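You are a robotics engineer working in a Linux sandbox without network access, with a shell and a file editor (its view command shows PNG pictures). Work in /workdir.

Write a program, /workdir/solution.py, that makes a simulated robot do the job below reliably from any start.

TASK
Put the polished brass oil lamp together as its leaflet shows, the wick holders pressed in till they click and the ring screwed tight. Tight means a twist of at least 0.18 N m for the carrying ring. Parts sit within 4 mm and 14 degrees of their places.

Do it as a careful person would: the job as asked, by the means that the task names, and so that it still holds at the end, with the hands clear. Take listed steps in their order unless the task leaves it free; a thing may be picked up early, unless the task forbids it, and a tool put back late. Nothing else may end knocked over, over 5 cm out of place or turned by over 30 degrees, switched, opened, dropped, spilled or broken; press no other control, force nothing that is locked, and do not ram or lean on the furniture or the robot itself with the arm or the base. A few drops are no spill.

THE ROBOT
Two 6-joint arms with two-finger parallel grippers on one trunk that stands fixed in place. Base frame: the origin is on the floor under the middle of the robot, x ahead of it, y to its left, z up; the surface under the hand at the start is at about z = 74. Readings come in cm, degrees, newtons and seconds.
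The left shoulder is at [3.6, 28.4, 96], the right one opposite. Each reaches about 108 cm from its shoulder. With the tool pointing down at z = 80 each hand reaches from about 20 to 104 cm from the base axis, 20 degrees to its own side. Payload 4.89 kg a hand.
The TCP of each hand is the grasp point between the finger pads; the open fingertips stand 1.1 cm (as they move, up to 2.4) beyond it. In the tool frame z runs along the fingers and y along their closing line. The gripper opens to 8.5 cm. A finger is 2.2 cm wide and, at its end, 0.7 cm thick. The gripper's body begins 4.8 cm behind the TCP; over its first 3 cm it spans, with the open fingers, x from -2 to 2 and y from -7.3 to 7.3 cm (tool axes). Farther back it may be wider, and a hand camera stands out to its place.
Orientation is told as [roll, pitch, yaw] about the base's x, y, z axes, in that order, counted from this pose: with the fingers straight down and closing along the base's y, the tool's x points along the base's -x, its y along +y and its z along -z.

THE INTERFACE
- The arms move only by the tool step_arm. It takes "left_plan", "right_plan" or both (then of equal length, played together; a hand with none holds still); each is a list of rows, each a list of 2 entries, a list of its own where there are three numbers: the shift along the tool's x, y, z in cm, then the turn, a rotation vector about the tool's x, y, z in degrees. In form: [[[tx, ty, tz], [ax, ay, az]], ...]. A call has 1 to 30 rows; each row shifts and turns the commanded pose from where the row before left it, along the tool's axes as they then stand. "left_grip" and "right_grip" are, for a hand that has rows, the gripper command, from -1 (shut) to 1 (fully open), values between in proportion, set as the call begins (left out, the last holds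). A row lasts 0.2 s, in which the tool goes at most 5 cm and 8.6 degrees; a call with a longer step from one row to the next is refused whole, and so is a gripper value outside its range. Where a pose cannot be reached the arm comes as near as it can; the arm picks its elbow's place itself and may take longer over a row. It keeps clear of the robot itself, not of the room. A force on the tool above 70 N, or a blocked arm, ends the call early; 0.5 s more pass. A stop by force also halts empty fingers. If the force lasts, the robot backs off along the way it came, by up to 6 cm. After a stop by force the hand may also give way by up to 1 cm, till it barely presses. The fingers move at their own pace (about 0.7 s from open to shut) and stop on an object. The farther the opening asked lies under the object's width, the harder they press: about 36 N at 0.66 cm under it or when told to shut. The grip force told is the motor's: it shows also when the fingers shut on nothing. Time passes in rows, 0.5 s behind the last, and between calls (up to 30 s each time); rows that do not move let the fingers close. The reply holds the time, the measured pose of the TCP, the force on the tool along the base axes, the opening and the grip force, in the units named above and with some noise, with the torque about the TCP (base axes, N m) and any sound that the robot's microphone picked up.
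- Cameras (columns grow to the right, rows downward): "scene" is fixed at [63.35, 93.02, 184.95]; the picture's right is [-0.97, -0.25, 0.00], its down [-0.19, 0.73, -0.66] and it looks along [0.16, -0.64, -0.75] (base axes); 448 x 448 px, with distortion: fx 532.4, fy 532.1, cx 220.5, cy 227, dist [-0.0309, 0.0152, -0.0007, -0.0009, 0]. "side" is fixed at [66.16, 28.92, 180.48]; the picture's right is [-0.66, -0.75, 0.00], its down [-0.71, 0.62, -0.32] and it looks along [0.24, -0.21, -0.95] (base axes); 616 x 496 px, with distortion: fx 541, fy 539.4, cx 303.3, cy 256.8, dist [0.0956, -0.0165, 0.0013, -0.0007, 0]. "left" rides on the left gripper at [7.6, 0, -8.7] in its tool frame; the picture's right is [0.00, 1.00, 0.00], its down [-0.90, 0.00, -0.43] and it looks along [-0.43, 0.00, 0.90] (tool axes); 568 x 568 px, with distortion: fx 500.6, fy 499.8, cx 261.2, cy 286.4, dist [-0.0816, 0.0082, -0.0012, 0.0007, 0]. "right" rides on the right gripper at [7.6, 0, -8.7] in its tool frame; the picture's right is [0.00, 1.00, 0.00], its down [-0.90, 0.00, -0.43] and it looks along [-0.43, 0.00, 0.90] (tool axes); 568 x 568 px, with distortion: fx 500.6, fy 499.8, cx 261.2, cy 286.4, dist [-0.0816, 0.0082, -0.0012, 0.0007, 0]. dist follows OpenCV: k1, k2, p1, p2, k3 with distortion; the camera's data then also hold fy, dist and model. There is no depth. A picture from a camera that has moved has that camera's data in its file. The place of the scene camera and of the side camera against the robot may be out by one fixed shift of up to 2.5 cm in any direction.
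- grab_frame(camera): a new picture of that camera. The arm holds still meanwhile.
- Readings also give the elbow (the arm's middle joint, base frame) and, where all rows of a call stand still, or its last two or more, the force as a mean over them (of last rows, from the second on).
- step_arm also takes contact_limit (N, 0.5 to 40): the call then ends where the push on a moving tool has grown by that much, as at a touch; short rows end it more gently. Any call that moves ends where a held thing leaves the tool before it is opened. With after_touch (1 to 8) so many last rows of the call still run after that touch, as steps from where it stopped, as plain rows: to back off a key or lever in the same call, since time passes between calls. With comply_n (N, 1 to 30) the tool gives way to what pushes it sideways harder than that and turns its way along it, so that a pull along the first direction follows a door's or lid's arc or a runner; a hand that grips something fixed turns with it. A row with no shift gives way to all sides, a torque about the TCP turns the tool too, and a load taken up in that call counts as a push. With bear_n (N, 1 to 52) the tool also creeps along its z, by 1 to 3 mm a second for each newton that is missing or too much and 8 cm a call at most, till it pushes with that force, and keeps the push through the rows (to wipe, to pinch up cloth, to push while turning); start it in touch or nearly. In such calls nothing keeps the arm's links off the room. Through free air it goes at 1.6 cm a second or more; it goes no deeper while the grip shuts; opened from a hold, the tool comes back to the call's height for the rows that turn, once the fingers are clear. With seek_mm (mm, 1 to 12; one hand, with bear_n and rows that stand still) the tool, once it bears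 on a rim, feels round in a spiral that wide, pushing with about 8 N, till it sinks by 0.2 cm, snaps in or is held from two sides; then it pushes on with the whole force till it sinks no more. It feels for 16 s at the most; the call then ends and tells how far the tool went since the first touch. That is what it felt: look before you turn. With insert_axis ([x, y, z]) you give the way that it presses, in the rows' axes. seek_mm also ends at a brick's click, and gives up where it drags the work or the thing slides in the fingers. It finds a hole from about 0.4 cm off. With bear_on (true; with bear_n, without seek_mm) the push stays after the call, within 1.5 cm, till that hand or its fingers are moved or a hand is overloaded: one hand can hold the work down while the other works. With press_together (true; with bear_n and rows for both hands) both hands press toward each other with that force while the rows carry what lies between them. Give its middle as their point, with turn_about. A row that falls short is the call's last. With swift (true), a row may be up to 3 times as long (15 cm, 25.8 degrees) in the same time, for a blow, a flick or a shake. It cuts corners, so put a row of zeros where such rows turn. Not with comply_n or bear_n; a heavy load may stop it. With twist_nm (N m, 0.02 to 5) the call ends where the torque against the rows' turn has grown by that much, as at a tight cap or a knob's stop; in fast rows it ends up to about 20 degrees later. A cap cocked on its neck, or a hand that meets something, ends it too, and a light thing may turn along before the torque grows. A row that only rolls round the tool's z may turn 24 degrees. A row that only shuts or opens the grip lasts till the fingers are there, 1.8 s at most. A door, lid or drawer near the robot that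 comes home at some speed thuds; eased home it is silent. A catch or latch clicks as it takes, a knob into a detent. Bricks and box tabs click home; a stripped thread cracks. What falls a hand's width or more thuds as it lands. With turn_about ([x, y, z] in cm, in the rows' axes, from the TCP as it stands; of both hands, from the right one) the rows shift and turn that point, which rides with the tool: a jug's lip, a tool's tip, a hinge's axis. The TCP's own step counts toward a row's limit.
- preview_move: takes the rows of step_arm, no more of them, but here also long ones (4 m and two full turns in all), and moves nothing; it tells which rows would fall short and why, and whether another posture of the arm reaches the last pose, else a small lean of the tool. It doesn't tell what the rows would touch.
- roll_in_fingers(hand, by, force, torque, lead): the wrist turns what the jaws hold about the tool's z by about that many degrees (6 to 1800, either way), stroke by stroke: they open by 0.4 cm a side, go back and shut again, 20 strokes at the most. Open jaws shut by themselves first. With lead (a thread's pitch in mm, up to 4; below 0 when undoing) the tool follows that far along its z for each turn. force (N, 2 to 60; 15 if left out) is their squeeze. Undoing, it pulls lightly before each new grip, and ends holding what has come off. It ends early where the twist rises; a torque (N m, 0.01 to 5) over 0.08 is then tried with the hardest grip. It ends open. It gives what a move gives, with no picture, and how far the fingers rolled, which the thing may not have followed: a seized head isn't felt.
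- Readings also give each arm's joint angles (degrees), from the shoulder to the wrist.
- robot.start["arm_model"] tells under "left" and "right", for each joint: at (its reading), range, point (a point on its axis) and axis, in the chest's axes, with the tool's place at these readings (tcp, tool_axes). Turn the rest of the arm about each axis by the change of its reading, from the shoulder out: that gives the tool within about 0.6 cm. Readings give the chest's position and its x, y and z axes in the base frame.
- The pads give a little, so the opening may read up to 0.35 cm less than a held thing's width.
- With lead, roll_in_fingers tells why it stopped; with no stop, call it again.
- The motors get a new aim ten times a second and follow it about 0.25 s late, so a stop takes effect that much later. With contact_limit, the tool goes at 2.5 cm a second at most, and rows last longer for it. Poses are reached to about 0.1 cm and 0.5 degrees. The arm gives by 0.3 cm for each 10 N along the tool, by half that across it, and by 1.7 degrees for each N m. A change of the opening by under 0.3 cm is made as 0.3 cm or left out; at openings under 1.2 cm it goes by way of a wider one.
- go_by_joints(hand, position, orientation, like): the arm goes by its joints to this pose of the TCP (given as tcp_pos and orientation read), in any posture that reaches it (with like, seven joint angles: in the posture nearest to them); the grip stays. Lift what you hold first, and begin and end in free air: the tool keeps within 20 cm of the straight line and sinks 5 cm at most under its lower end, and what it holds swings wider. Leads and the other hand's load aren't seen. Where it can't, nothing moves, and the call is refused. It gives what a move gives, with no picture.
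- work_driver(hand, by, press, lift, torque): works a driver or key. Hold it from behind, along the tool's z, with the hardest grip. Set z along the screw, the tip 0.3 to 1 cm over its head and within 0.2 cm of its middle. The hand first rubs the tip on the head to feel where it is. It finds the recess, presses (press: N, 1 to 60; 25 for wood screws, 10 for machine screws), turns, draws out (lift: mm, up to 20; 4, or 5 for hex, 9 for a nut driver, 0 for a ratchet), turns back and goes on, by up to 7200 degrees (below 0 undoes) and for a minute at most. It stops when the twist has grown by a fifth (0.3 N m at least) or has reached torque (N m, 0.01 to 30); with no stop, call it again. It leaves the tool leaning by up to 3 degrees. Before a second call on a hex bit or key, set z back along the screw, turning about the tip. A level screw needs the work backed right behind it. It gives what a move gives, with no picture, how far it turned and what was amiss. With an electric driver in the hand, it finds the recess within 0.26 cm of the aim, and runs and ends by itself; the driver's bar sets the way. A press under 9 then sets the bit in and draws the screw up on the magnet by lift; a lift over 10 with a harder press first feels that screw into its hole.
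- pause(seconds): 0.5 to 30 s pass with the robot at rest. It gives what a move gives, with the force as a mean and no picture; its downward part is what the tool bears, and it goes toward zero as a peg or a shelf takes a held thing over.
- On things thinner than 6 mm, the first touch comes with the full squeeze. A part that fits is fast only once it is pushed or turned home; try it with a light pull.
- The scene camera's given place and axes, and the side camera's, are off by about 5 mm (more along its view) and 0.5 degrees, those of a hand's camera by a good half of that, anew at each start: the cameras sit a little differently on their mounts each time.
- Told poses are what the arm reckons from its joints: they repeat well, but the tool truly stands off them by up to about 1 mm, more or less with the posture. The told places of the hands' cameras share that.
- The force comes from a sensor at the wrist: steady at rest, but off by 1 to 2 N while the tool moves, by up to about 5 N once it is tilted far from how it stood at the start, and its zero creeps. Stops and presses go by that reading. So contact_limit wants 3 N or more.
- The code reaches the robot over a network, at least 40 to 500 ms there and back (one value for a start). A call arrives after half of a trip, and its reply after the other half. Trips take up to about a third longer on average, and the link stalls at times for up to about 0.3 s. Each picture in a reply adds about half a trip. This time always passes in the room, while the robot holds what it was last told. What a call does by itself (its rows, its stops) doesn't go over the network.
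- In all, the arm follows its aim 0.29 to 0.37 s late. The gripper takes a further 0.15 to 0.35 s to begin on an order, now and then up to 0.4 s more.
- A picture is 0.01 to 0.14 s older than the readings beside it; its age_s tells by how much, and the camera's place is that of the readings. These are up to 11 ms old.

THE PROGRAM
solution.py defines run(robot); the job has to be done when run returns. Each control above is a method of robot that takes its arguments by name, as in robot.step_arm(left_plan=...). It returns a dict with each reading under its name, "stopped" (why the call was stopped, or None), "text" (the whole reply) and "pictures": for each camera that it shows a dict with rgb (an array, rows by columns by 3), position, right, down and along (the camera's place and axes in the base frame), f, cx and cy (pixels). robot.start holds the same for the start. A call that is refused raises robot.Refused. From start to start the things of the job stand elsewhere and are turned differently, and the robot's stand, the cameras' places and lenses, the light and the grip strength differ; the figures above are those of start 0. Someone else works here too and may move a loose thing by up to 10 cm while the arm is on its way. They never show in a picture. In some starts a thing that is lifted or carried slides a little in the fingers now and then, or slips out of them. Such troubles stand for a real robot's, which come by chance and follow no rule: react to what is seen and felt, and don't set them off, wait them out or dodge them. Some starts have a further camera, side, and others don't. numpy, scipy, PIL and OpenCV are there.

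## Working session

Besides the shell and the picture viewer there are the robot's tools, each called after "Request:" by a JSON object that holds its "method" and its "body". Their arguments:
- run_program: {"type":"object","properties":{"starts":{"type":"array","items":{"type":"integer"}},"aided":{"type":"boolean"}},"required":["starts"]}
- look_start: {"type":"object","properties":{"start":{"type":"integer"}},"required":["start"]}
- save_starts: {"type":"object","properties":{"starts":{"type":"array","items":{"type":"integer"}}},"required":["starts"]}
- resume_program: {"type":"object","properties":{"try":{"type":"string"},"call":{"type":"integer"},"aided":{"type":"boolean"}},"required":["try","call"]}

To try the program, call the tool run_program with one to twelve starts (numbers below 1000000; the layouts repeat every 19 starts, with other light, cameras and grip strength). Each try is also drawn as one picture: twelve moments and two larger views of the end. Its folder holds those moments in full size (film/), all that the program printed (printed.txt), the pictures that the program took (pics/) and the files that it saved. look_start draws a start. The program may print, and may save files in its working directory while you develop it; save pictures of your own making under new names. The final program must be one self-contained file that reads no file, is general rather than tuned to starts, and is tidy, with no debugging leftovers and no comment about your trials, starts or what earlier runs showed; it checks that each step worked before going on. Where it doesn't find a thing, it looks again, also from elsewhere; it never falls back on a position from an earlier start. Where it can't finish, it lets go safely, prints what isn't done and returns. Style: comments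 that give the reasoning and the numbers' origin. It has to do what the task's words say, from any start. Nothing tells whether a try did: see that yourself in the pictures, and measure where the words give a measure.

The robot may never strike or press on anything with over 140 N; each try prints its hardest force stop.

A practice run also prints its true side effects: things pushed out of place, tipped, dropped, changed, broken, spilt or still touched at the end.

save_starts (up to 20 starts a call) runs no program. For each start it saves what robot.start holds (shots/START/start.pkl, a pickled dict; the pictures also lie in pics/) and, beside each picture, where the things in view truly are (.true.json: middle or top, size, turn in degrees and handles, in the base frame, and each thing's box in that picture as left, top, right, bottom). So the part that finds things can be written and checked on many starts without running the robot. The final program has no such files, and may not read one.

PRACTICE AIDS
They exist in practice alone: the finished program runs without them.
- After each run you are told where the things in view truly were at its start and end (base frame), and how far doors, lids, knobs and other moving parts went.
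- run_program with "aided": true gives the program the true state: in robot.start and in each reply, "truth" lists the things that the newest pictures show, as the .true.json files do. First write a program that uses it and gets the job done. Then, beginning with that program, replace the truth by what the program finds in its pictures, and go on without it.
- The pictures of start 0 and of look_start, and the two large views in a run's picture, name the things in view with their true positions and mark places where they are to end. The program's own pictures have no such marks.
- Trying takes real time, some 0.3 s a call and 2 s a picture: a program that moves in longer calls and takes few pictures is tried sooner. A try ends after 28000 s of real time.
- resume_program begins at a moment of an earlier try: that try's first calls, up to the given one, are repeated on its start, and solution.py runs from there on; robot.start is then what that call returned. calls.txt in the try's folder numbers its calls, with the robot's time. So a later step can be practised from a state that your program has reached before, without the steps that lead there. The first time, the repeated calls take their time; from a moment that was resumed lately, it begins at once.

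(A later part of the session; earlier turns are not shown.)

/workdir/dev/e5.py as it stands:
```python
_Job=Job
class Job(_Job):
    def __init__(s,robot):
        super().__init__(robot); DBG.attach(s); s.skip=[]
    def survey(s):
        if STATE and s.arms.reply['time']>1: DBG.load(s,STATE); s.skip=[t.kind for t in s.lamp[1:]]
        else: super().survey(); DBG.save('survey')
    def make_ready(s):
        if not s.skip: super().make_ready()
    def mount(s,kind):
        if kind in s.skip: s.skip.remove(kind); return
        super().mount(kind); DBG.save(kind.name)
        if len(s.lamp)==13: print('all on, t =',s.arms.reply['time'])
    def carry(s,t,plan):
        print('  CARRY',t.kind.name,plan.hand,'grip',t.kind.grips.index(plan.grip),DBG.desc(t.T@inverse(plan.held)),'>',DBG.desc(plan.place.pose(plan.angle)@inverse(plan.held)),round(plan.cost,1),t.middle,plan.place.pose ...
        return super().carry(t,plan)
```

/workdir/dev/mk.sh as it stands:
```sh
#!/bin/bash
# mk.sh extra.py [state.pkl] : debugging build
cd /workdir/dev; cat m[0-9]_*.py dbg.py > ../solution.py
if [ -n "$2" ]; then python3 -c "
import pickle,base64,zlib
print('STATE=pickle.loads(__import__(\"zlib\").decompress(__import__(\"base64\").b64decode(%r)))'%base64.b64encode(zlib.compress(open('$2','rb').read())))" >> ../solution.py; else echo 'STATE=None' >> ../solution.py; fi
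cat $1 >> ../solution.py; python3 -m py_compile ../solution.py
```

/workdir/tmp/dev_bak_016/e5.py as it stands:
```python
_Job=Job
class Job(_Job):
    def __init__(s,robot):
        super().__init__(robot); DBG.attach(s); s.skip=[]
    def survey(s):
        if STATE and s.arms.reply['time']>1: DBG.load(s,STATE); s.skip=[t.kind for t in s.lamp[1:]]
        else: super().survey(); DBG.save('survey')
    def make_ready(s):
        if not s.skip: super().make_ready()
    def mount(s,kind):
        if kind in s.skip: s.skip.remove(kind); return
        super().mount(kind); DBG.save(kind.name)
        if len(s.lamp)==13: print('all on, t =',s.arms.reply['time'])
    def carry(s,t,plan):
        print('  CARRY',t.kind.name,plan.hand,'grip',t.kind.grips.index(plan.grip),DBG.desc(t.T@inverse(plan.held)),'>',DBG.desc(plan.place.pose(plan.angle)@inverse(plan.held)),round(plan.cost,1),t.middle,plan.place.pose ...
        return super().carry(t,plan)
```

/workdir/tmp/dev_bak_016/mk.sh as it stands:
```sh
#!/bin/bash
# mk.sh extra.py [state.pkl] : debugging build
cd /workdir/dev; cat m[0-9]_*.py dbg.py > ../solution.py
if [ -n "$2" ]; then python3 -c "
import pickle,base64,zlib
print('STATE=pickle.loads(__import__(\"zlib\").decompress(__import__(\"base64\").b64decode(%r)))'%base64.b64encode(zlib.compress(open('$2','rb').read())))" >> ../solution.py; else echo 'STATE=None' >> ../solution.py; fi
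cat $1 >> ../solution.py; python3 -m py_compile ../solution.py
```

```bash
cd /workdir/dev; cat dbg.py; ./mk.sh e5.py; ls ../runs | tail -20
```

```text
import pickle, os, time as _t, builtins
np.set_printoptions(precision=2,suppress=True,linewidth=220,legacy='1.25')
class DBG:
    n=0; looks=[]
    @staticmethod
    def desc(T):
        h=heading_of(T[:3,1])-90; z=turn(Z,-h)@T[:3,2]
        return f'h{wrap(h):.0f} l{np.degrees(np.arctan2(z[0],-z[2])):.0f}'
    @staticmethod
    def state(b):
        pl=lambda p:p and p.host in b.things and (b.things.index(p.host),p.local,p.spin,p.depth,p.screwed)
        return dict(things=[(t.kind.name,t.T,t.hand,pl(t.place)) for t in b.things],lamp=[b.things.index(t) for t in b.lamp if t in b.things],mounts={h:m.T for h,m in b.mounts.items()},table=b.table,call=DBG.n)
    @staticmethod
    def save(name):
        pickle.dump(dict(DBG.state(DBG.b),leaflet=DBG.b.leaflet),open(f'state_{DBG.n}.pkl','wb')); print(f'  == state {name} at call {DBG.n}')
    @staticmethod
    def load(b,st):
        KN={k.name:k for k in (FOOT,*STACK,WICK,SHADE,BLOCK,RACK)}
        b.things=[]
        for name,T,hand,extra in st['things']:
            T=np.array(T); t=Thing(KN[name],pose(T[:3,3],turn(rotvec(T[:3,:3])))); t.hand=hand; b.things.append(t)
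        for t,(name,T,hand,p) in zip(b.things,st['things']):
            if p: t.place=Place(b.things[p[0]],*p[1:])
        b.lamp=[b.things[i] for i in st['lamp']]; b.table=st['table']; b.leaflet=np.array(st.get('leaflet',np.zeros((0,3)))); DBG.n=st['call']
        for t in b.lamp:
            if t.kind is RING: t.T[:3,3]=t.place.pose()[:3,3]
        for h in HANDS: b.mounts[h].T=np.array(st['mounts'][h])
    @staticmethod
    def attach(b):
        DBG.b=b; DBG.n=0; call=b.arms.call; look=b.look; log=open('log.txt','w'); lk=open('looks.pkl','wb')
        def call2(control,**a):
            try: r=call(control,**a)
            except Trouble as e: builtins.print('REFUSED',e,file=log,flush=True); raise
            DBG.n+=1
            if control!='grab_frame':
                h='left' if 'left_plan' in a or a.get('hand')=='left' else 'right'
                extra=[l for l in r['text'].splitlines() if not l.startswith(('left_','right_','time','chest','stopped','left joints','right joints'))]
                st=(r['stopped'] or '').replace('the force on the tool changed by as much as was asked; the commanded pose now lies on the row\'s line, as far along as the tool got','TOUCH')
                builtins.print(DBG.n,r['time'],h[0].upper(),len(a.get(h+'_plan',[])),{k.replace(h+'_',''):(round(v,2) if isinstance(v,float) else v) for k,v in a.items() if not k.endswith('plan')} or '',r[h+'_tcp_pos'],DBG.desc(b.arms.tool(h)),'F',r.get(h+'_mean force',r[h+'_force']),r[h+'_moment'],r[h+'_opening'],st[:200],extra or '',file=log,flush=True)
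            else:
                out=[]; tools={h:b.arms.tool(h) for h in HANDS}; DBG.truth=r.get('truth')
                tr=r.get('truth') or []
                for q in (tr['things'] if isinstance(tr,dict) else tr) if b.things else []:
                    mine=[(apply(t.at(tools),t.kind.mesh.middle)-q['centre'],t) for t in b.things if t.kind.name==q['name']]
                    if mine:
                        d,t=min(mine,key=lambda m:norm(m[0])); dt=angle_between(t.at(tools)[:3,2],Z)-q['tilt']
                        if t.hand or norm(d)>.35 or abs(dt)>5: out.append(f"{'HELD' if t.hand else 'OFF'} {q['name']} {d} tilt {dt:+.0f}"+('' if norm(d)<.35 else f" true {q['centre']} t{q['tilt']} y{q['yaw']}"))
                    elif 'leaflet' not in q['name']: out.append(f"UNKNOWN {q['name']} {q['centre']} t{q['tilt']} y{q['yaw']}")
                new=[o for o in out if o not in DBG.looks]; DBG.looks+=new
                builtins.print(DBG.n,'picture',a['camera'],*new,file=log,flush=True)
            return r
        def look2(hand):
            v=look(hand)
            pickle.dump(dict(DBG.state(b),hand=hand,tools=v.tools,openings={h:b.arms.opening(h) for h in HANDS},truth=DBG.truth),lk); lk.flush()
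            return v
        b.arms.call=call2; b.look=look2
        def p2(*a,**k):
            if not str(a[0]).startswith('  '): builtins.print(DBG.n,*a)
            builtins.print('#',*a,file=log,flush=True)
        globals()['print']=p2


016_start103
016_start105
016_start107
016_start108
016_start109
016_start114
017_start108
018_start107
019_start110
019_start111
019_start112
019_start113
019_start115
019_start116
019_start117
019_start118
019_start121
019_start123
019_start125
019_start127
```

Request:
{"method": "run_program", "body": {"starts": [110,121,127,116,117,119,120,122], "aided": true}}

```text
start 110: the program ran to its end; ended at 1135 s after 515 calls; force stops 0; side effects: none; picture: runs/020_start110/film.png
truly, at the start (base frame, cm): baluster middle [63.1, 36.7, 76.3], turned 129.0 degrees; drip pan middle [83.9, 36.0, 74.9], turned 165.0 degrees; shade bracket middle [70.7, 39.3, 74.7], turned -78.0 degrees; oil font middle [64.3, 11.5, 75.8], turned 18.0 degrees; font lid middle [78.2, 63.1, 76.1], turned -42.0 degrees; lamp shade middle [85.0, -14.2, 78.6], turned -90.0 degrees; lamp shade middle [85.0, -19.8, 78.6], turned -90.0 degrees; wick holder middle [70.0, 26.4, 74.7], turned 155.0 degrees; wick holder middle [84.6, 7.4, 74.7], turned 147.0 degrees; wick holder middle [78.7, -16.5, 74.7], turned -80.0 degrees; wick holder middle [95.1, -5.2, 74.7], turned 18.0 degrees; carrying ring middle [60.3, -8.2, 74.9], turned 28.0 degrees; lamp foot middle [81.0, 20.0, 83.5], turned -90.0 degrees
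truly, at the end (base frame, cm): baluster middle [81.1, 20.1, 78.9], turned 111.0 degrees; drip pan middle [81.1, 20.0, 82.1], turned 163.0 degrees; shade bracket middle [81.1, 20.0, 83.7], turned -91.0 degrees; oil font middle [81.1, 20.0, 86.2], turned -1.0 degrees; font lid middle [81.1, 20.0, 90.1], turned -73.0 degrees; lamp shade middle [81.3, 27.7, 87.4], turned -92.0 degrees; lamp shade middle [80.9, 12.5, 87.4], turned -91.0 degrees; wick holder middle [85.2, 23.9, 88.6], turned 135.0 degrees; wick holder middle [85.1, 15.9, 88.6], turned -112.0 degrees; wick holder middle [77.1, 16.1, 88.5], turned -130.0 degrees; wick holder middle [77.2, 24.1, 88.5], turned -160.0 degrees; carrying ring middle [81.1, 20.0, 94.9], turned 23.0 degrees
512 all on, t = 1122.7

start 121: the program ran to its end; ended at 1280 s after 592 calls; force stops 1, the hardest at 78 N; side effects: none; picture: runs/020_start121/film.png
truly, at the start (base frame, cm): baluster middle [96.9, 49.1, 76.3], turned -29.0 degrees; drip pan middle [83.6, 36.2, 74.9], turned -9.0 degrees; shade bracket middle [61.2, 33.2, 74.7], turned 92.0 degrees; oil font middle [86.6, -10.3, 75.8], turned -100.0 degrees; font lid middle [69.4, 38.6, 76.1], turned -97.0 degrees; lamp shade middle [85.0, -24.2, 78.6], turned -90.0 degrees; lamp shade middle [85.0, -29.8, 78.6], turned -90.0 degrees; wick holder middle [70.7, 11.7, 74.7], turned -90.0 degrees; wick holder middle [67.9, 4.4, 74.7], turned 127.0 degrees; wick holder middle [74.7, -25.8, 74.7], turned 135.0 degrees; wick holder middle [75.2, 0.3, 74.7], turned 158.0 degrees; carrying ring middle [65.8, -29.2, 74.9], turned 6.0 degrees; lamp foot middle [81.0, 10.0, 83.5], turned -90.0 degrees
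truly, at the end (base frame, cm): baluster middle [81.0, 10.0, 78.9], turned -36.0 degrees; drip pan middle [81.0, 10.0, 82.1], turned -27.0 degrees; shade bracket middle [81.0, 9.9, 83.7], turned 89.0 degrees; oil font middle [81.0, 10.0, 86.2], turned -92.0 degrees; font lid middle [81.1, 10.0, 90.1], turned -128.0 degrees; lamp shade middle [80.8, 2.4, 87.4], turned -91.0 degrees; lamp shade middle [81.2, 17.5, 87.4], turned -91.0 degrees; wick holder middle [77.2, 14.1, 88.5], turned 173.0 degrees; wick holder middle [85.1, 13.9, 88.5], turned 115.0 degrees; wick holder middle [84.9, 5.9, 88.5], turned -124.0 degrees; wick holder middle [76.9, 6.1, 88.5], turned -128.0 degrees; carrying ring middle [81.1, 10.0, 94.9], turned 40.0 degrees
75 baluster: it would not go in
238 carrying ring: stopped in row 5 (left hand): the held thing left the tool; the commanded pose is now the measured one
355 wick holder: stopped in row 5 (left hand): the held thing left the tool; the commanded pose is now the measured one
590 all on, t = 1268.5

start 127: the program ran to its end; ended at 1062 s after 488 calls; force stops 0; side effects: none; picture: runs/020_start127/film.png
truly, at the start (base frame, cm): baluster middle [70.4, 58.4, 76.3], turned -118.0 degrees; drip pan middle [80.2, 36.3, 74.9], turned -8.0 degrees; shade bracket middle [101.2, 54.9, 74.7], turned -52.0 degrees; oil font middle [65.8, 13.7, 75.8], turned -23.0 degrees; font lid middle [67.9, 50.0, 76.1], turned 0.0 degrees; lamp shade middle [85.0, -19.2, 78.6], turned -90.0 degrees; lamp shade middle [85.0, -24.8, 78.6], turned -90.0 degrees; wick holder middle [86.1, -5.5, 74.7], turned -159.0 degrees; wick holder middle [72.5, -17.0, 74.7], turned -60.0 degrees; wick holder middle [89.0, -12.7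, 74.7], turned -175.0 degrees; wick holder middle [76.0, -1.0, 74.7], turned 133.0 degrees; carrying ring middle [78.9, -7.7, 74.9], turned -64.0 degrees; lamp foot middle [81.0, 15.0, 83.5], turned -90.0 degrees
truly, at the end (base frame, cm): baluster middle [81.1, 14.9, 78.9], turned -163.0 degrees; drip pan middle [81.0, 14.9, 82.1], turned -21.0 degrees; shade bracket middle [81.0, 15.0, 83.7], turned -90.0 degrees; oil font middle [81.0, 15.0, 86.2], turned 0.0 degrees; font lid middle [81.0, 15.0, 90.1], turned -30.0 degrees; lamp shade middle [81.0, 7.4, 87.4], turned -90.0 degrees; lamp shade middle [80.9, 22.6, 87.4], turned -90.0 degrees; wick holder middle [77.0, 19.0, 88.5], turned 158.0 degrees; wick holder middle [85.0, 11.0, 88.6], turned -121.0 degrees; wick holder middle [77.0, 11.0, 88.5], turned 154.0 degrees; wick holder middle [85.0, 19.0, 88.6], turned 135.0 degrees; carrying ring middle [81.0, 14.9, 94.9], turned -130.0 degrees
115 oil font: stopped in row 5 (left hand): the held thing left the tool; the commanded pose is now the measured one
485 all on, t = 1049.7

start 116: the program ran to its end; ended at 1126 s after 498 calls; force stops 0; side effects: none; picture: runs/020_start116/film.png
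truly, at the start (base frame, cm): baluster middle [63.4, 15.0, 76.3], turned -5.0 degrees; drip pan middle [77.7, 32.7, 74.9], turned 90.0 degrees; shade bracket middle [81.9, 49.3, 74.7], turned -25.0 degrees; oil font middle [87.2, -0.5, 75.8], turned -91.0 degrees; font lid middle [67.8, 47.5, 76.1], turned -121.0 degrees; lamp shade middle [85.0, -19.2, 78.6], turned -90.0 degrees; lamp shade middle [85.0, -24.8, 78.6], turned -90.0 degrees; wick holder middle [95.9, 10.4, 74.7], turned 146.0 degrees; wick holder middle [68.9, 11.1, 74.7], turned 70.0 degrees; wick holder middle [67.9, 20.9, 74.7], turned 6.0 degrees; wick holder middle [82.4, -12.7, 74.7], turned 90.0 degrees; carrying ring middle [74.1, 0.1, 74.9], turned -68.0 degrees; lamp foot middle [81.0, 15.0, 83.5], turned -90.0 degrees
truly, at the end (base frame, cm): baluster middle [81.2, 15.0, 78.9], turned 0.0 degrees; drip pan middle [81.1, 15.0, 82.1], turned 76.0 degrees; shade bracket middle [81.1, 15.0, 83.7], turned -85.0 degrees; oil font middle [81.1, 15.0, 86.2], turned -86.0 degrees; font lid middle [81.1, 15.0, 90.1], turned -146.0 degrees; lamp shade middle [80.5, 22.5, 87.4], turned -85.0 degrees; lamp shade middle [81.7, 7.4, 87.4], turned -85.0 degrees; wick holder middle [77.4, 10.7, 88.5], turned 177.0 degrees; wick holder middle [76.8, 18.7, 88.5], turned 69.0 degrees; wick holder middle [84.8, 19.3, 88.6], turned 140.0 degrees; wick holder middle [85.4, 11.3, 88.6], turned -130.0 degrees; carrying ring middle [81.1, 15.0, 94.9], turned 57.0 degrees
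111 shade bracket: stopped in row 7 (left hand): the held thing left the tool; the commanded pose is now the measured one
495 all on, t = 1111.1

start 117: the program ran to its end; ended at 1095 s after 460 calls; force stops 0; side effects: none; picture: runs/020_start117/film.png
truly, at the start (base frame, cm): baluster middle [74.9, 33.6, 76.3], turned 36.0 degrees; drip pan middle [92.0, 32.1, 74.9], turned -119.0 degrees; shade bracket middle [62.2, 42.2, 74.7], turned -103.0 degrees; oil font middle [90.4, -13.7, 75.8], turned 15.0 degrees; font lid middle [68.8, 11.0, 76.1], turned 116.0 degrees; lamp shade middle [85.0, -24.2, 78.6], turned -90.0 degrees; lamp shade middle [85.0, -29.8, 78.6], turned -90.0 degrees; wick holder middle [81.0, -15.3, 74.7], turned -15.0 degrees; wick holder middle [75.0, -7.4, 74.7], turned 98.0 degrees; wick holder middle [64.5, -25.0, 74.7], turned 88.0 degrees; wick holder middle [71.6, -4.4, 74.7], turned 91.0 degrees; carrying ring middle [61.0, 21.1, 74.9], turned 68.0 degrees; lamp foot middle [81.0, 10.0, 83.5], turned -90.0 degrees
truly, at the end (base frame, cm): baluster middle [81.0, 9.9, 78.9], turned 21.0 degrees; drip pan middle [81.1, 9.9, 82.1], turned -137.0 degrees; shade bracket middle [81.0, 9.9, 83.7], turned -90.0 degrees; oil font middle [81.1, 9.9, 86.2], turned 0.0 degrees; font lid middle [81.1, 9.9, 90.1], turned 115.0 degrees; lamp shade middle [81.0, 2.3, 87.4], turned -90.0 degrees; lamp shade middle [81.1, 17.5, 87.4], turned -90.0 degrees; wick holder middle [85.1, 5.9, 88.6], turned -136.0 degrees; wick holder middle [77.1, 5.9, 88.6], turned 180.0 degrees; wick holder middle [77.1, 13.9, 88.5], turned -150.0 degrees; wick holder middle [85.1, 13.9, 88.6], turned 134.0 degrees; carrying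 ring middle [81.0, 10.0, 94.9], turned 50.0 degrees
458 all on, t = 1082.0

start 119: the program ran to its end; ended at 1057 s after 479 calls; force stops 0; side effects: none; picture: runs/020_start119/film.png
truly, at the start (base frame, cm): baluster middle [65.6, 25.1, 76.3], turned 5.0 degrees; drip pan middle [78.6, 27.1, 74.9], turned 49.0 degrees; shade bracket middle [71.4, 40.3, 74.7], turned 179.0 degrees; oil font middle [87.2, -4.7, 75.8], turned 22.0 degrees; font lid middle [64.0, 18.3, 76.1], turned -77.0 degrees; lamp shade middle [85.0, -24.2, 78.6], turned -90.0 degrees; lamp shade middle [85.0, -29.8, 78.6], turned -90.0 degrees; wick holder middle [97.0, -22.3, 74.7], turned -156.0 degrees; wick holder middle [61.8, -7.6, 74.7], turned 136.0 degrees; wick holder middle [83.9, -15.2, 74.7], turned 128.0 degrees; wick holder middle [92.5, -33.8, 74.7], turned -13.0 degrees; carrying ring middle [94.6, 19.4, 74.9], turned 152.0 degrees; lamp foot middle [81.0, 10.0, 83.5], turned -90.0 degrees
truly, at the end (base frame, cm): baluster middle [81.5, 10.3, 78.9], turned 0.0 degrees; drip pan middle [81.3, 10.4, 82.1], turned 29.0 degrees; shade bracket middle [81.3, 10.3, 83.7], turned 87.0 degrees; oil font middle [81.3, 10.4, 86.2], turned -3.0 degrees; font lid middle [81.3, 10.4, 90.1], turned -82.0 degrees; lamp shade middle [80.9, 2.7, 87.4], turned -93.0 degrees; lamp shade middle [81.8, 17.9, 87.4], turned -93.0 degrees; wick holder middle [77.1, 6.7, 88.5], turned -123.0 degrees; wick holder middle [85.5, 14.2, 88.6], turned 132.0 degrees; wick holder middle [85.1, 6.2, 88.6], turned -123.0 degrees; wick holder middle [77.6, 14.7, 88.6], turned 177.0 degrees; carrying ring middle [81.4, 10.4, 94.9], turned 51.0 degrees
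89 shade bracket: the fingers missed it
477 all on, t = 1045.9

start 120: the program ran to its end; ended at 1224 s after 515 calls; force stops 0; side effects: none; picture: runs/020_start120/film.png
truly, at the start (base frame, cm): baluster middle [91.8, 9.4, 76.3], turned 120.0 degrees; drip pan middle [73.6, 24.1, 74.9], turned -105.0 degrees; shade bracket middle [91.5, 40.7, 74.7], turned -91.0 degrees; oil font middle [72.1, -41.0, 75.8], turned 161.0 degrees; font lid middle [101.7, 26.9, 76.1], turned -119.0 degrees; lamp shade middle [85.0, -29.2, 78.6], turned -90.0 degrees; lamp shade middle [85.0, -34.8, 78.6], turned -90.0 degrees; wick holder middle [67.4, -5.0, 74.7], turned -52.0 degrees; wick holder middle [61.8, -16.6, 74.7], turned 31.0 degrees; wick holder middle [82.8, -13.8, 74.7], turned -91.0 degrees; wick holder middle [67.1, 5.9, 74.7], turned -17.0 degrees; carrying ring middle [82.8, -6.6, 74.9], turned 139.0 degrees; lamp foot middle [81.0, 5.0, 83.5], turned -90.0 degrees
truly, at the end (base frame, cm): baluster middle [81.0, 4.9, 78.9], turned 120.0 degrees; drip pan middle [81.0, 4.9, 82.1], turned -118.0 degrees; shade bracket middle [81.0, 5.0, 83.7], turned 90.0 degrees; oil font middle [81.0, 5.0, 86.2], turned -179.0 degrees; font lid middle [80.9, 5.0, 90.1], turned -137.0 degrees; lamp shade middle [80.9, 12.6, 87.4], turned -89.0 degrees; lamp shade middle [81.0, -2.6, 87.4], turned -90.0 degrees; wick holder middle [85.0, 1.0, 88.6], turned -135.0 degrees; wick holder middle [77.0, 0.9, 88.6], turned 94.0 degrees; wick holder middle [76.9, 8.9, 88.5], turned 176.0 degrees; wick holder middle [84.9, 9.0, 88.6], turned 134.0 degrees; carrying ring middle [81.0, 5.0, 94.9], turned 54.0 degrees
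96 shade bracket: stopped in row 10 (left hand): the held thing left the tool; the commanded pose is now the measured one
316 wick holder: stopped in row 5 (right hand): the held thing left the tool; the commanded pose is now the measured one
513 all on, t = 1212.8

start 122: the program ran to its end; ended at 1067 s after 508 calls; force stops 0; side effects: none; picture: runs/020_start122/film.png
truly, at the start (base frame, cm): baluster middle [67.8, 26.6, 76.3], turned -121.0 degrees; drip pan middle [85.6, 25.8, 74.9], turned -89.0 degrees; shade bracket middle [86.9, 38.0, 74.7], turned 172.0 degrees; oil font middle [88.4, -6.6, 75.8], turned -32.0 degrees; font lid middle [62.2, 43.8, 76.1], turned 164.0 degrees; lamp shade middle [85.0, -24.2, 78.6], turned -90.0 degrees; lamp shade middle [85.0, -29.8, 78.6], turned -90.0 degrees; wick holder middle [92.7, 7.9, 74.7], turned 2.0 degrees; wick holder middle [77.4, -38.9, 74.7], turned 151.0 degrees; wick holder middle [84.2, -17.6, 74.7], turned -143.0 degrees; wick holder middle [70.8, 0.0, 74.7], turned 158.0 degrees; carrying ring middle [70.9, -30.8, 74.9], turned -41.0 degrees; lamp foot middle [81.0, 10.0, 83.5], turned -90.0 degrees
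truly, at the end (base frame, cm): baluster middle [81.1, 10.0, 78.9], turned -136.0 degrees; drip pan middle [81.0, 10.0, 82.1], turned -108.0 degrees; shade bracket middle [81.0, 10.0, 83.7], turned 89.0 degrees; oil font middle [81.0, 10.0, 86.2], turned -1.0 degrees; font lid middle [81.0, 10.0, 90.1], turned 130.0 degrees; lamp shade middle [80.9, 2.4, 87.4], turned -91.0 degrees; lamp shade middle [81.3, 17.6, 87.4], turned -92.0 degrees; wick holder middle [77.1, 14.1, 88.5], turned 154.0 degrees; wick holder middle [85.0, 5.9, 88.6], turned -122.0 degrees; wick holder middle [77.0, 6.1, 88.5], turned -130.0 degrees; wick holder middle [85.1, 13.9, 88.6], turned 134.0 degrees; carrying ring middle [81.1, 10.0, 94.9], turned 48.0 degrees
506 all on, t = 1055.4
```

```bash
cd /workdir; sed -n 1,140p runs/020_start121/log.txt | cut -c1-260 | sed -n 30,140p
```

```text
30 picture right
31 50.0 R 6  [78.92, 1.95, 103.99] h0 l0 F [0.2, -0.1, 0.0] [0.02, 0.02, -0.01] 8.53  
32 picture right
33 53.3 R 11  [71.54, -0.26, 101.0] h-70 l25 F [0.0, -2.2, 0.5] [0.3, 0.02, 0.02] 8.53  
34 picture right
35 58.5 R 21  [68.65, -34.38, 101.23] h60 l25 F [-0.8, 0.5, 0.3] [-0.08, -0.08, -0.06] 8.53  
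36 picture right
37 61.8 R 11  [78.21, -17.98, 102.01] h0 l-20 F [1.6, 2.6, -0.8] [-0.32, 0.25, 0.1] 8.53  
38 picture right
#   == state survey at call 38
#   CARRY baluster left grip 0 h14 l40 > h-15 l40 1.1 [96.89 49.16 76.37] [81.01 10.04 76.66]
39 79.0 L 1 {'grip': 0.33} [47.99, 51.92, 106.1] h-0 l-0 F [0.9, 0.43, -0.19] [-0.06, 0.16, -0.02] 5.65  
40 83.4 L 18  [96.12, 49.15, 82.22] h15 l40 F [0.1, 0.9, -1.4] [-0.04, -0.12, -0.13] 5.65  
41 picture left
#   seen baluster [-0.07 -0.05  0.  ] 0.96 217
42 86.2 L 4 {'contact_limit': 6} [96.04, 48.93, 77.84] h14 l40 F [0.3, 0.7, -1.2] [-0.03, -0.08, -0.06] 5.65  
43 87.8 L 4 {'contact_limit': 5} [96.1, 48.92, 77.15] h15 l40 F [0.3, 1.0, -0.9] [-0.04, -0.05, -0.11] 5.65  
#   down None [0.03 0.   0.  ]
44 89.9 L 1 {'grip': -1.0} [96.1, 48.92, 77.15] h15 l40 F [0.3, 0.52, -0.87] [0.01, -0.06, -0.08] 3.49  
45 90.9 L 1  [96.1, 48.92, 77.16] h15 l40 F [0.27, 0.56, -0.93] [-0.03, -0.02, -0.08] 3.49  
46 93.4 L 5  [96.1, 48.91, 82.13] h15 l40 F [0.5, 0.4, -3.3] [0.01, -0.07, -0.07] 2.81  
47 picture left HELD baluster [-0.08 -0.1   3.04] tilt -1 true [96.9, 49.2, 78.3] t1 y-28.0
#   swept 0.06 [-0.26 -0.    0.62] [  0. -30.  -0.] 0.038461538461538464 (0.07623318385650224, 223)
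#   held 2.81 [-0. -0. -0.] [ 0.  0. -0.] (0.038461538461538464, 208)
48 98.7 L 20  [80.14, 10.21, 97.62] h-14 l40 F [-0.1, 0.7, -1.5] [-0.02, 0.05, -0.1] 2.81  
49 99.9 L 2  [80.25, 10.22, 96.71] h-15 l40 F [-1.2, -1.6, -1.1] [-0.05, 0.13, -0.06] 2.81  
50 104.8 R 20  [59.33, -2.55, 103.9] h30 l49 F [-3.9, -1.9, 1.6] [0.08, -0.23, -0.04] 8.53  
51 picture right HELD baluster [-0.02  0.03  3.04] tilt -0 true [81.0, 10.0, 92.9] t1 y-58.0
52 picture left
#   swept 0.1 [0.12 0.   0.67] [-0.01 -2.83  0.01] 0.1565217391304348 (0.17543859649122806, 228)
#   lined [ 0.05 -0.03  0.04] [ 0.01  0.21 -0.67] [array([-0. , -0. , -0.3, -0. , -0.1,  0. ]), array([ 0.1,  0.4, -0.7, -0.3,  0. ,  0.1])] [array([  0.13, 203.  ]), array([  0.68, 207.  ]), array([ 0.33, 27.  ]), array([  0.9, 239. ])]
53 107.2 L 4  [80.32, 10.21, 96.79] h-15 l40 F [-2.2, -1.5, -2.0] [-0.08, 0.12, -0.09] 2.81  
54 111.9 L 22 {'contact_limit': 6} [80.39, 10.15, 94.3] h-15 l40 F [-1.5, -0.6, -2.2] [-0.05, 0.06, -0.13] 2.81 stopped in row 21 (left hand): TOUCH 
#   lowered [ 0.04 -0.04 14.51] [ 0.7  0.9 -0.2]
55 113.7 L 5 {'contact_limit': 11} [80.36, 10.18, 93.68] h-15 l40 F [-3.8, -0.7, 0.8] [0.0, 0.17, -0.06] 2.81  
56 119.4 L 27 {'contact_limit': 11} [80.51, 10.16, 82.72] h-15 l40 F [-1.8, -1.5, 0.4] [0.01, 0.14, -0.04] 2.77 stopped in row 25 (left hand): TOUCH 
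#   lowered [ 0.16 -0.03  2.93] [0.4 0.  2.4]
57 120.8 L 5 {'contact_limit': 11} [80.47, 10.18, 82.68] h-15 l40 F [-1.1, -0.7, 0.4] [0.11, 0.03, -0.02] 2.77 stopped in row 4 (left hand): TOUCH 
#   lowered [ 0.12 -0.01  2.89] [1.1 0.8 2.4]
58 125.8 L 21  [80.59, 10.15, 96.7] h-15 l40 F [-0.5, -1.1, -2.1] [-0.02, 0.07, -0.08] 2.74  
59 126.8 L 1  [80.4, 10.17, 96.77] h-15 l40 F [0.6, -0.4, -2.4] [0.07, -0.01, -0.06] 2.74  
60 128.3 R 3  [68.68, -2.37, 101.71] h45 l49 F [-3.6, -0.6, 0.6] [0.01, -0.3, -0.24] 8.53  
61 picture right HELD baluster [ 0.13 -0.02  2.99] tilt -1 true [81.0, 10.0, 93.0] t1 y-50.0
62 picture left
#   swept 0.07 [ 0.27 -0.    0.07] [ 0.02  8.11 -0.02] 0.18518518518518517 (0.21808510638297873, 188)
#   lined [0.03 0.02 0.06] [ 0.02  0.24 -0.67] [array([-0.1, -0. , -0.4,  0. , -0.1,  0. ]), array([-0.2,  0.3,  0.4, -0.2,  0. ,  0.2])] [array([  0.12, 181.  ]), array([  0.69, 205.  ]), array([ 0.51, 35.  ]), array([  0.86, 218.  ])]
63 130.8 L 5  [80.31, 10.27, 96.8] h-15 l40 F [-0.4, 0.3, -1.7] [0.01, -0.01, -0.08] 2.74  
64 132.5 L 4  [80.35, 10.18, 96.81] h-16 l39 F [-1.2, 0.9, -1.8] [0.1, 0.06, -0.04] 2.74  
65 137.7 L 22 {'contact_limit': 6} [80.37, 10.15, 93.68] h-16 l40 F [0.2, 0.2, -1.7] [0.02, 0.07, -0.07] 2.74  
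66 143.4 L 27 {'contact_limit': 6} [80.45, 10.07, 82.7] h-16 l40 F [-0.4, -0.2, 0.6] [0.0, -0.02, -0.07] 2.74 stopped in row 25 (left hand): TOUCH 
#   lowered [ 0.07 -0.14  2.86] [ 0.8 -1.1  2.4]
67 144.8 L 5 {'contact_limit': 11} [80.4, 10.07, 82.69] h-15 l39 F [-0.6, 0.2, 1.7] [0.06, 0.0, -0.05] 2.74 stopped in row 4 (left hand): TOUCH 
#   lowered [ 0.02 -0.14  2.85] [ 0.6 -0.7  3.5]
68 149.8 L 21  [80.49, 10.09, 96.79] h-15 l40 F [-0.3, -0.5, -1.8] [0.08, -0.01, -0.02] 2.74  
69 150.8 L 1  [80.39, 10.21, 96.84] h-16 l39 F [0.5, -0.9, -2.2] [0.11, -0.02, -0.02] 2.74  
70 picture right HELD baluster [ 0.08 -0.1   2.86] tilt -1 true [81.0, 10.1, 93.1] t1 y-50.0
71 picture left HELD baluster [0.08 0.   2.86] tilt -1 true [81.0, 10.0, 93.1] t1 y-50.0
#   swept 0.06 [ 0.27 -0.    0.03] [ 0.05  8.3  -0.04] 0.19909502262443438 (0.24210526315789474, 190)
#   lined [-0.03  0.02  0.01] [-0.05 -0.03 -0.34] [array([-0.2,  0. , -0.1,  0. ,  0. ,  0. ]), array([ 0.1,  0.3,  0.5, -0.2,  0.1,  0.2])] [array([  0.14, 185.  ]), array([  0.71, 202.  ]), array([ 0.5, 36. ]), array([  0.85, 220.  ])]
72 156.8 L 22 {'contact_limit': 6} [80.38, 10.19, 93.78] h-16 l39 F [-0.3, 0.5, -1.4] [-0.01, 0.04, -0.08] 2.74  
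73 162.5 L 27 {'contact_limit': 6} [80.4, 10.15, 82.68] h-16 l40 F [1.2, -0.1, 0.9] [0.04, 0.06, -0.08] 2.74 stopped in row 25 (left hand): TOUCH 
#   lowered [ 0.05 -0.07  2.83] [0.7 0.8 3.1]
74 163.9 L 5 {'contact_limit': 11} [80.38, 10.15, 82.68] h-16 l40 F [0.7, -0.4, 1.5] [0.01, 0.01, -0.07] 2.74 stopped in row 4 (left hand): TOUCH 
#   lowered [ 0.03 -0.07  2.83] [0.2 0.5 3.7]
75 168.9 L 21  [80.49, 10.17, 96.78] h-16 l40 F [-0.2, 0.0, -1.8] [0.04, 0.0, -0.07] 2.74  
# baluster: it would not go in
76 169.9 L 1 {'grip': -1.0} [80.48, 10.17, 96.78] h-16 l40 F [-0.2, 0.13, -1.89] [0.0, -0.01, -0.1] 2.74  
77 170.8 L 1  [80.49, 10.17, 96.78] h-16 l40 F [-0.18, 0.1, -1.85] [0.01, -0.01, -0.09] 2.74  
78 176.3 L 23  [96.15, 48.99, 79.97] h15 l40 F [-2.0, 1.4, 16.3] [0.01, -0.07, -0.13] 2.74  
79 177.4 L 1  [96.2, 49.0, 79.57] h15 l40 F [-2.5, 0.7, 28.0] [0.04, -0.24, -0.08] 2.74  
80 179.0 L 4  [96.21, 49.01, 79.54] h15 l41 F [-7.4, -0.3, 53.8] [0.21, -0.17, -0.1] 2.77  
81 180.5 L 4  [96.26, 49.0, 79.48] h15 l41 F [-2.7, 0.5, 5.7] [0.0, 0.0, -0.07] 2.81 stopped in row 4 (left hand): the force on the tool passed its limit at 78 N (the readings are from after the stop); the commanded pose is now the measured one ['stops so far:
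82 181.5 L 1 {'grip': -1.0} [96.4, 49.03, 79.51] h15 l41 F [-1.72, 0.13, 4.32] [-0.07, 0.05, -0.08] 2.81  ['stops so far: 1, the hardest at 78 N']
83 182.5 L 1  [96.41, 49.03, 79.51] h15 l41 F [-1.83, 0.14, 4.32] [-0.04, -0.06, -0.11] 2.81  ['stops so far: 1, the hardest at 78 N']
84 183.9 L 11 {'contact_limit': 5} [96.41, 49.04, 79.51] h15 l41 F [1.0, 0.7, -0.3] [-0.04, -0.07, -0.1] 2.77 stopped in row 3 (left hand): TOUCH ['stops so far: 1, the hardest at 78 N']
85 185.3 L 1 {'grip': 0.0} [96.39, 49.09, 79.48] h15 l41 F [0.25, 0.67, -0.5] [-0.06, -0.09, -0.13] 4.28  ['stops so far: 1, the hardest at 78 N']
86 186.5 L 2  [96.39, 49.1, 82.4] h15 l41 F [0.1, 1.2, -1.1] [-0.06, -0.12, -0.16] 4.28  ['stops so far: 1, the hardest at 78 N']
87 188.1 L 1 {'grip': 1.0} [96.37, 49.08, 82.48] h15 l41 F [0.36, 0.95, -1.12] [-0.04, -0.09, -0.14] 8.53  ['stops so far: 1, the hardest at 78 N']
88 190.9 L 9  [87.25, 49.2, 99.16] h0 l2 F [0.2, 0.2, -0.2] [-0.04, 0.04, -0.03] 8.53  ['stops so far: 1, the hardest at 78 N']
89 picture left UNKNOWN baluster [96.9, 49.2, 76.3] t0 y-19.0
#   seated baluster [-0.  0. -0.] 0.0 0
#   detected baluster [96.88 49.27 76.37] [1.]
90 194.2 L 10  [93.74, 39.91, 99.22] h70 l2 F [0.7, 0.3, 0.2] [-0.05, 0.09, -0.02] 8.53  ['stops so far: 1, the hardest at 78 N']
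91 picture left
#   seated baluster [-0.  0. -0.] 0.0 0
#   detected baluster [96.85 49.26 76.37] [1. 1.]
#   CARRY baluster left grip 0 h0 l48 > h-16 l48 1.2 [96.85 49.26 76.37] [81.03 10.02 76.66]
92 197.3 L 1 {'grip': 0.33} [93.71, 39.96, 99.27] h70 l2 F [0.38, 0.37, 0.15] [-0.08, 0.05, -0.01] 5.65  ['stops so far: 1, the hardest at 78 N']
93 201.2 L 15  [96.0, 49.24, 82.09] h0 l48 F [0.2, 0.5, -0.6] [-0.02, -0.04, -0.1] 5.65  ['stops so far: 1, the hardest at 78 N']
94 picture left
#   seen baluster [-0.01  0.02  0.  ] 0.91 231
95 203.9 L 4 {'contact_limit': 6} [95.99, 49.22, 77.77] h0 l48 F [-0.4, 0.5, -0.4] [0.01, -0.08, -0.1] 5.65  ['stops so far: 1, the hardest at 78 N']
96 205.5 L 4 {'contact_limit': 5} [95.86, 49.31, 77.08] h0 l48 F [0.0, 0.3, -0.4] [0.03, -0.03, -0.08] 5.65  ['stops so far: 1, the hardest at 78 N']
#   down None [-0.08  0.04  0.05]
97 207.1 L 1 {'grip': -1.0} [95.86, 49.32, 77.07] h0 l48 F [0.02, 0.44, 0.14] [0.02, -0.01, -0.1] 3.49  ['stops so far: 1, the hardest at 78 N']
98 208.1 L 1  [95.85, 49.31, 77.07] h0 l48 F [0.38, 0.81, 1.85] [0.08, -0.06, -0.08] 3.49  ['stops so far: 1, the hardest at 78 N']
99 209.9 L 5  [95.85, 49.31, 82.02] h0 l48 F [-0.1, 0.4, -2.2] [0.01, -0.02, -0.13] 3.49  ['stops so far: 1, the hardest at 78 N']
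100 picture left HELD baluster [-0.06  0.01  0.12] tilt +0
#   held 3.49 [ 0.1   0.07 -0.03] [-0.13  1.28  0.  ] (0.7857142857142857, 224)
101 215.1 R 20  [48.04, -52.04, 105.96] h0 l0 F [0.4, 0.2, 0.1] [-0.02, 0.07, -0.02] 8.53  ['stops so far: 1, the hardest at 78 N']
102 220.4 L 22  [79.85, 10.31, 97.76] h-16 l49 F [-0.1, 0.5, -1.8] [0.03, 0.04, -0.1] 3.49  ['stops so far: 1, the hardest at 78 N']
103 221.8 L 3  [79.99, 10.34, 96.74] h-16 l49 F [0.4, -0.4, -1.4] [0.12, 0.12, -0.03] 3.49  ['stops so far: 1, the hardest at 78 N']
104 226.9 R 20  [68.63, -2.32, 101.47] h45 l49 F [-3.6, -0.9, 0.9] [0.01, -0.3, -0.22] 8.53  ['stops so far: 1, the hardest at 78 N']
105 picture right HELD baluster [ 0.07  0.1  -0.01] tilt -1
106 picture left
#   lined [-0.    0.03 -0.01] [ 0.02  0.31 -1.12] [array([-0. , -0.6, -0.1,  0.1, -0.1,  0. ]), array([0.2, 0.1, 0. , 0. , 0.1, 0.2])] [array([  0.76, 222.  ]), array([  0.99, 175.  ]), array([ 1., 32.]), array([  1., 221.])]
107 229.2 L 4  [79.86, 10.18, 96.68] h-17 l49 F [-0.2, 0.4, -1.2] [0.04, 0.09, -0.1] 3.49  ['stops so far: 1, the hardest at 78 N']
108 230.8 L 4  [80.01, 10.32, 96.64] h-17 l49 F [0.2, 0.2, -1.8] [0.03, 0.05, -0.07] 3.49  ['stops so far: 1, the hardest at 78 N']
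109 232.4 L 4  [79.86, 10.28, 96.7] h-18 l49 F [-0.7, 0.3, -1.1] [0.06, 0.05, -0.09] 3.49  ['stops so far: 1, the hardest at 78 N']
110 234.0 L 4  [79.94, 10.28, 96.6] h-17 l49 F [0.2, 0.2, -1.2] [0.07, 0.12, -0.1] 3.49  ['stops so far: 1, the hardest at 78 N']
111 239.0 L 21 {'contact_limit': 6} [80.04, 10.28, 93.53] h-18 l49 F [-0.8, -0.2, -1.2] [0.07, 0.09, -0.07] 3.49  ['stops so far: 1, the hardest at 78 N']
```

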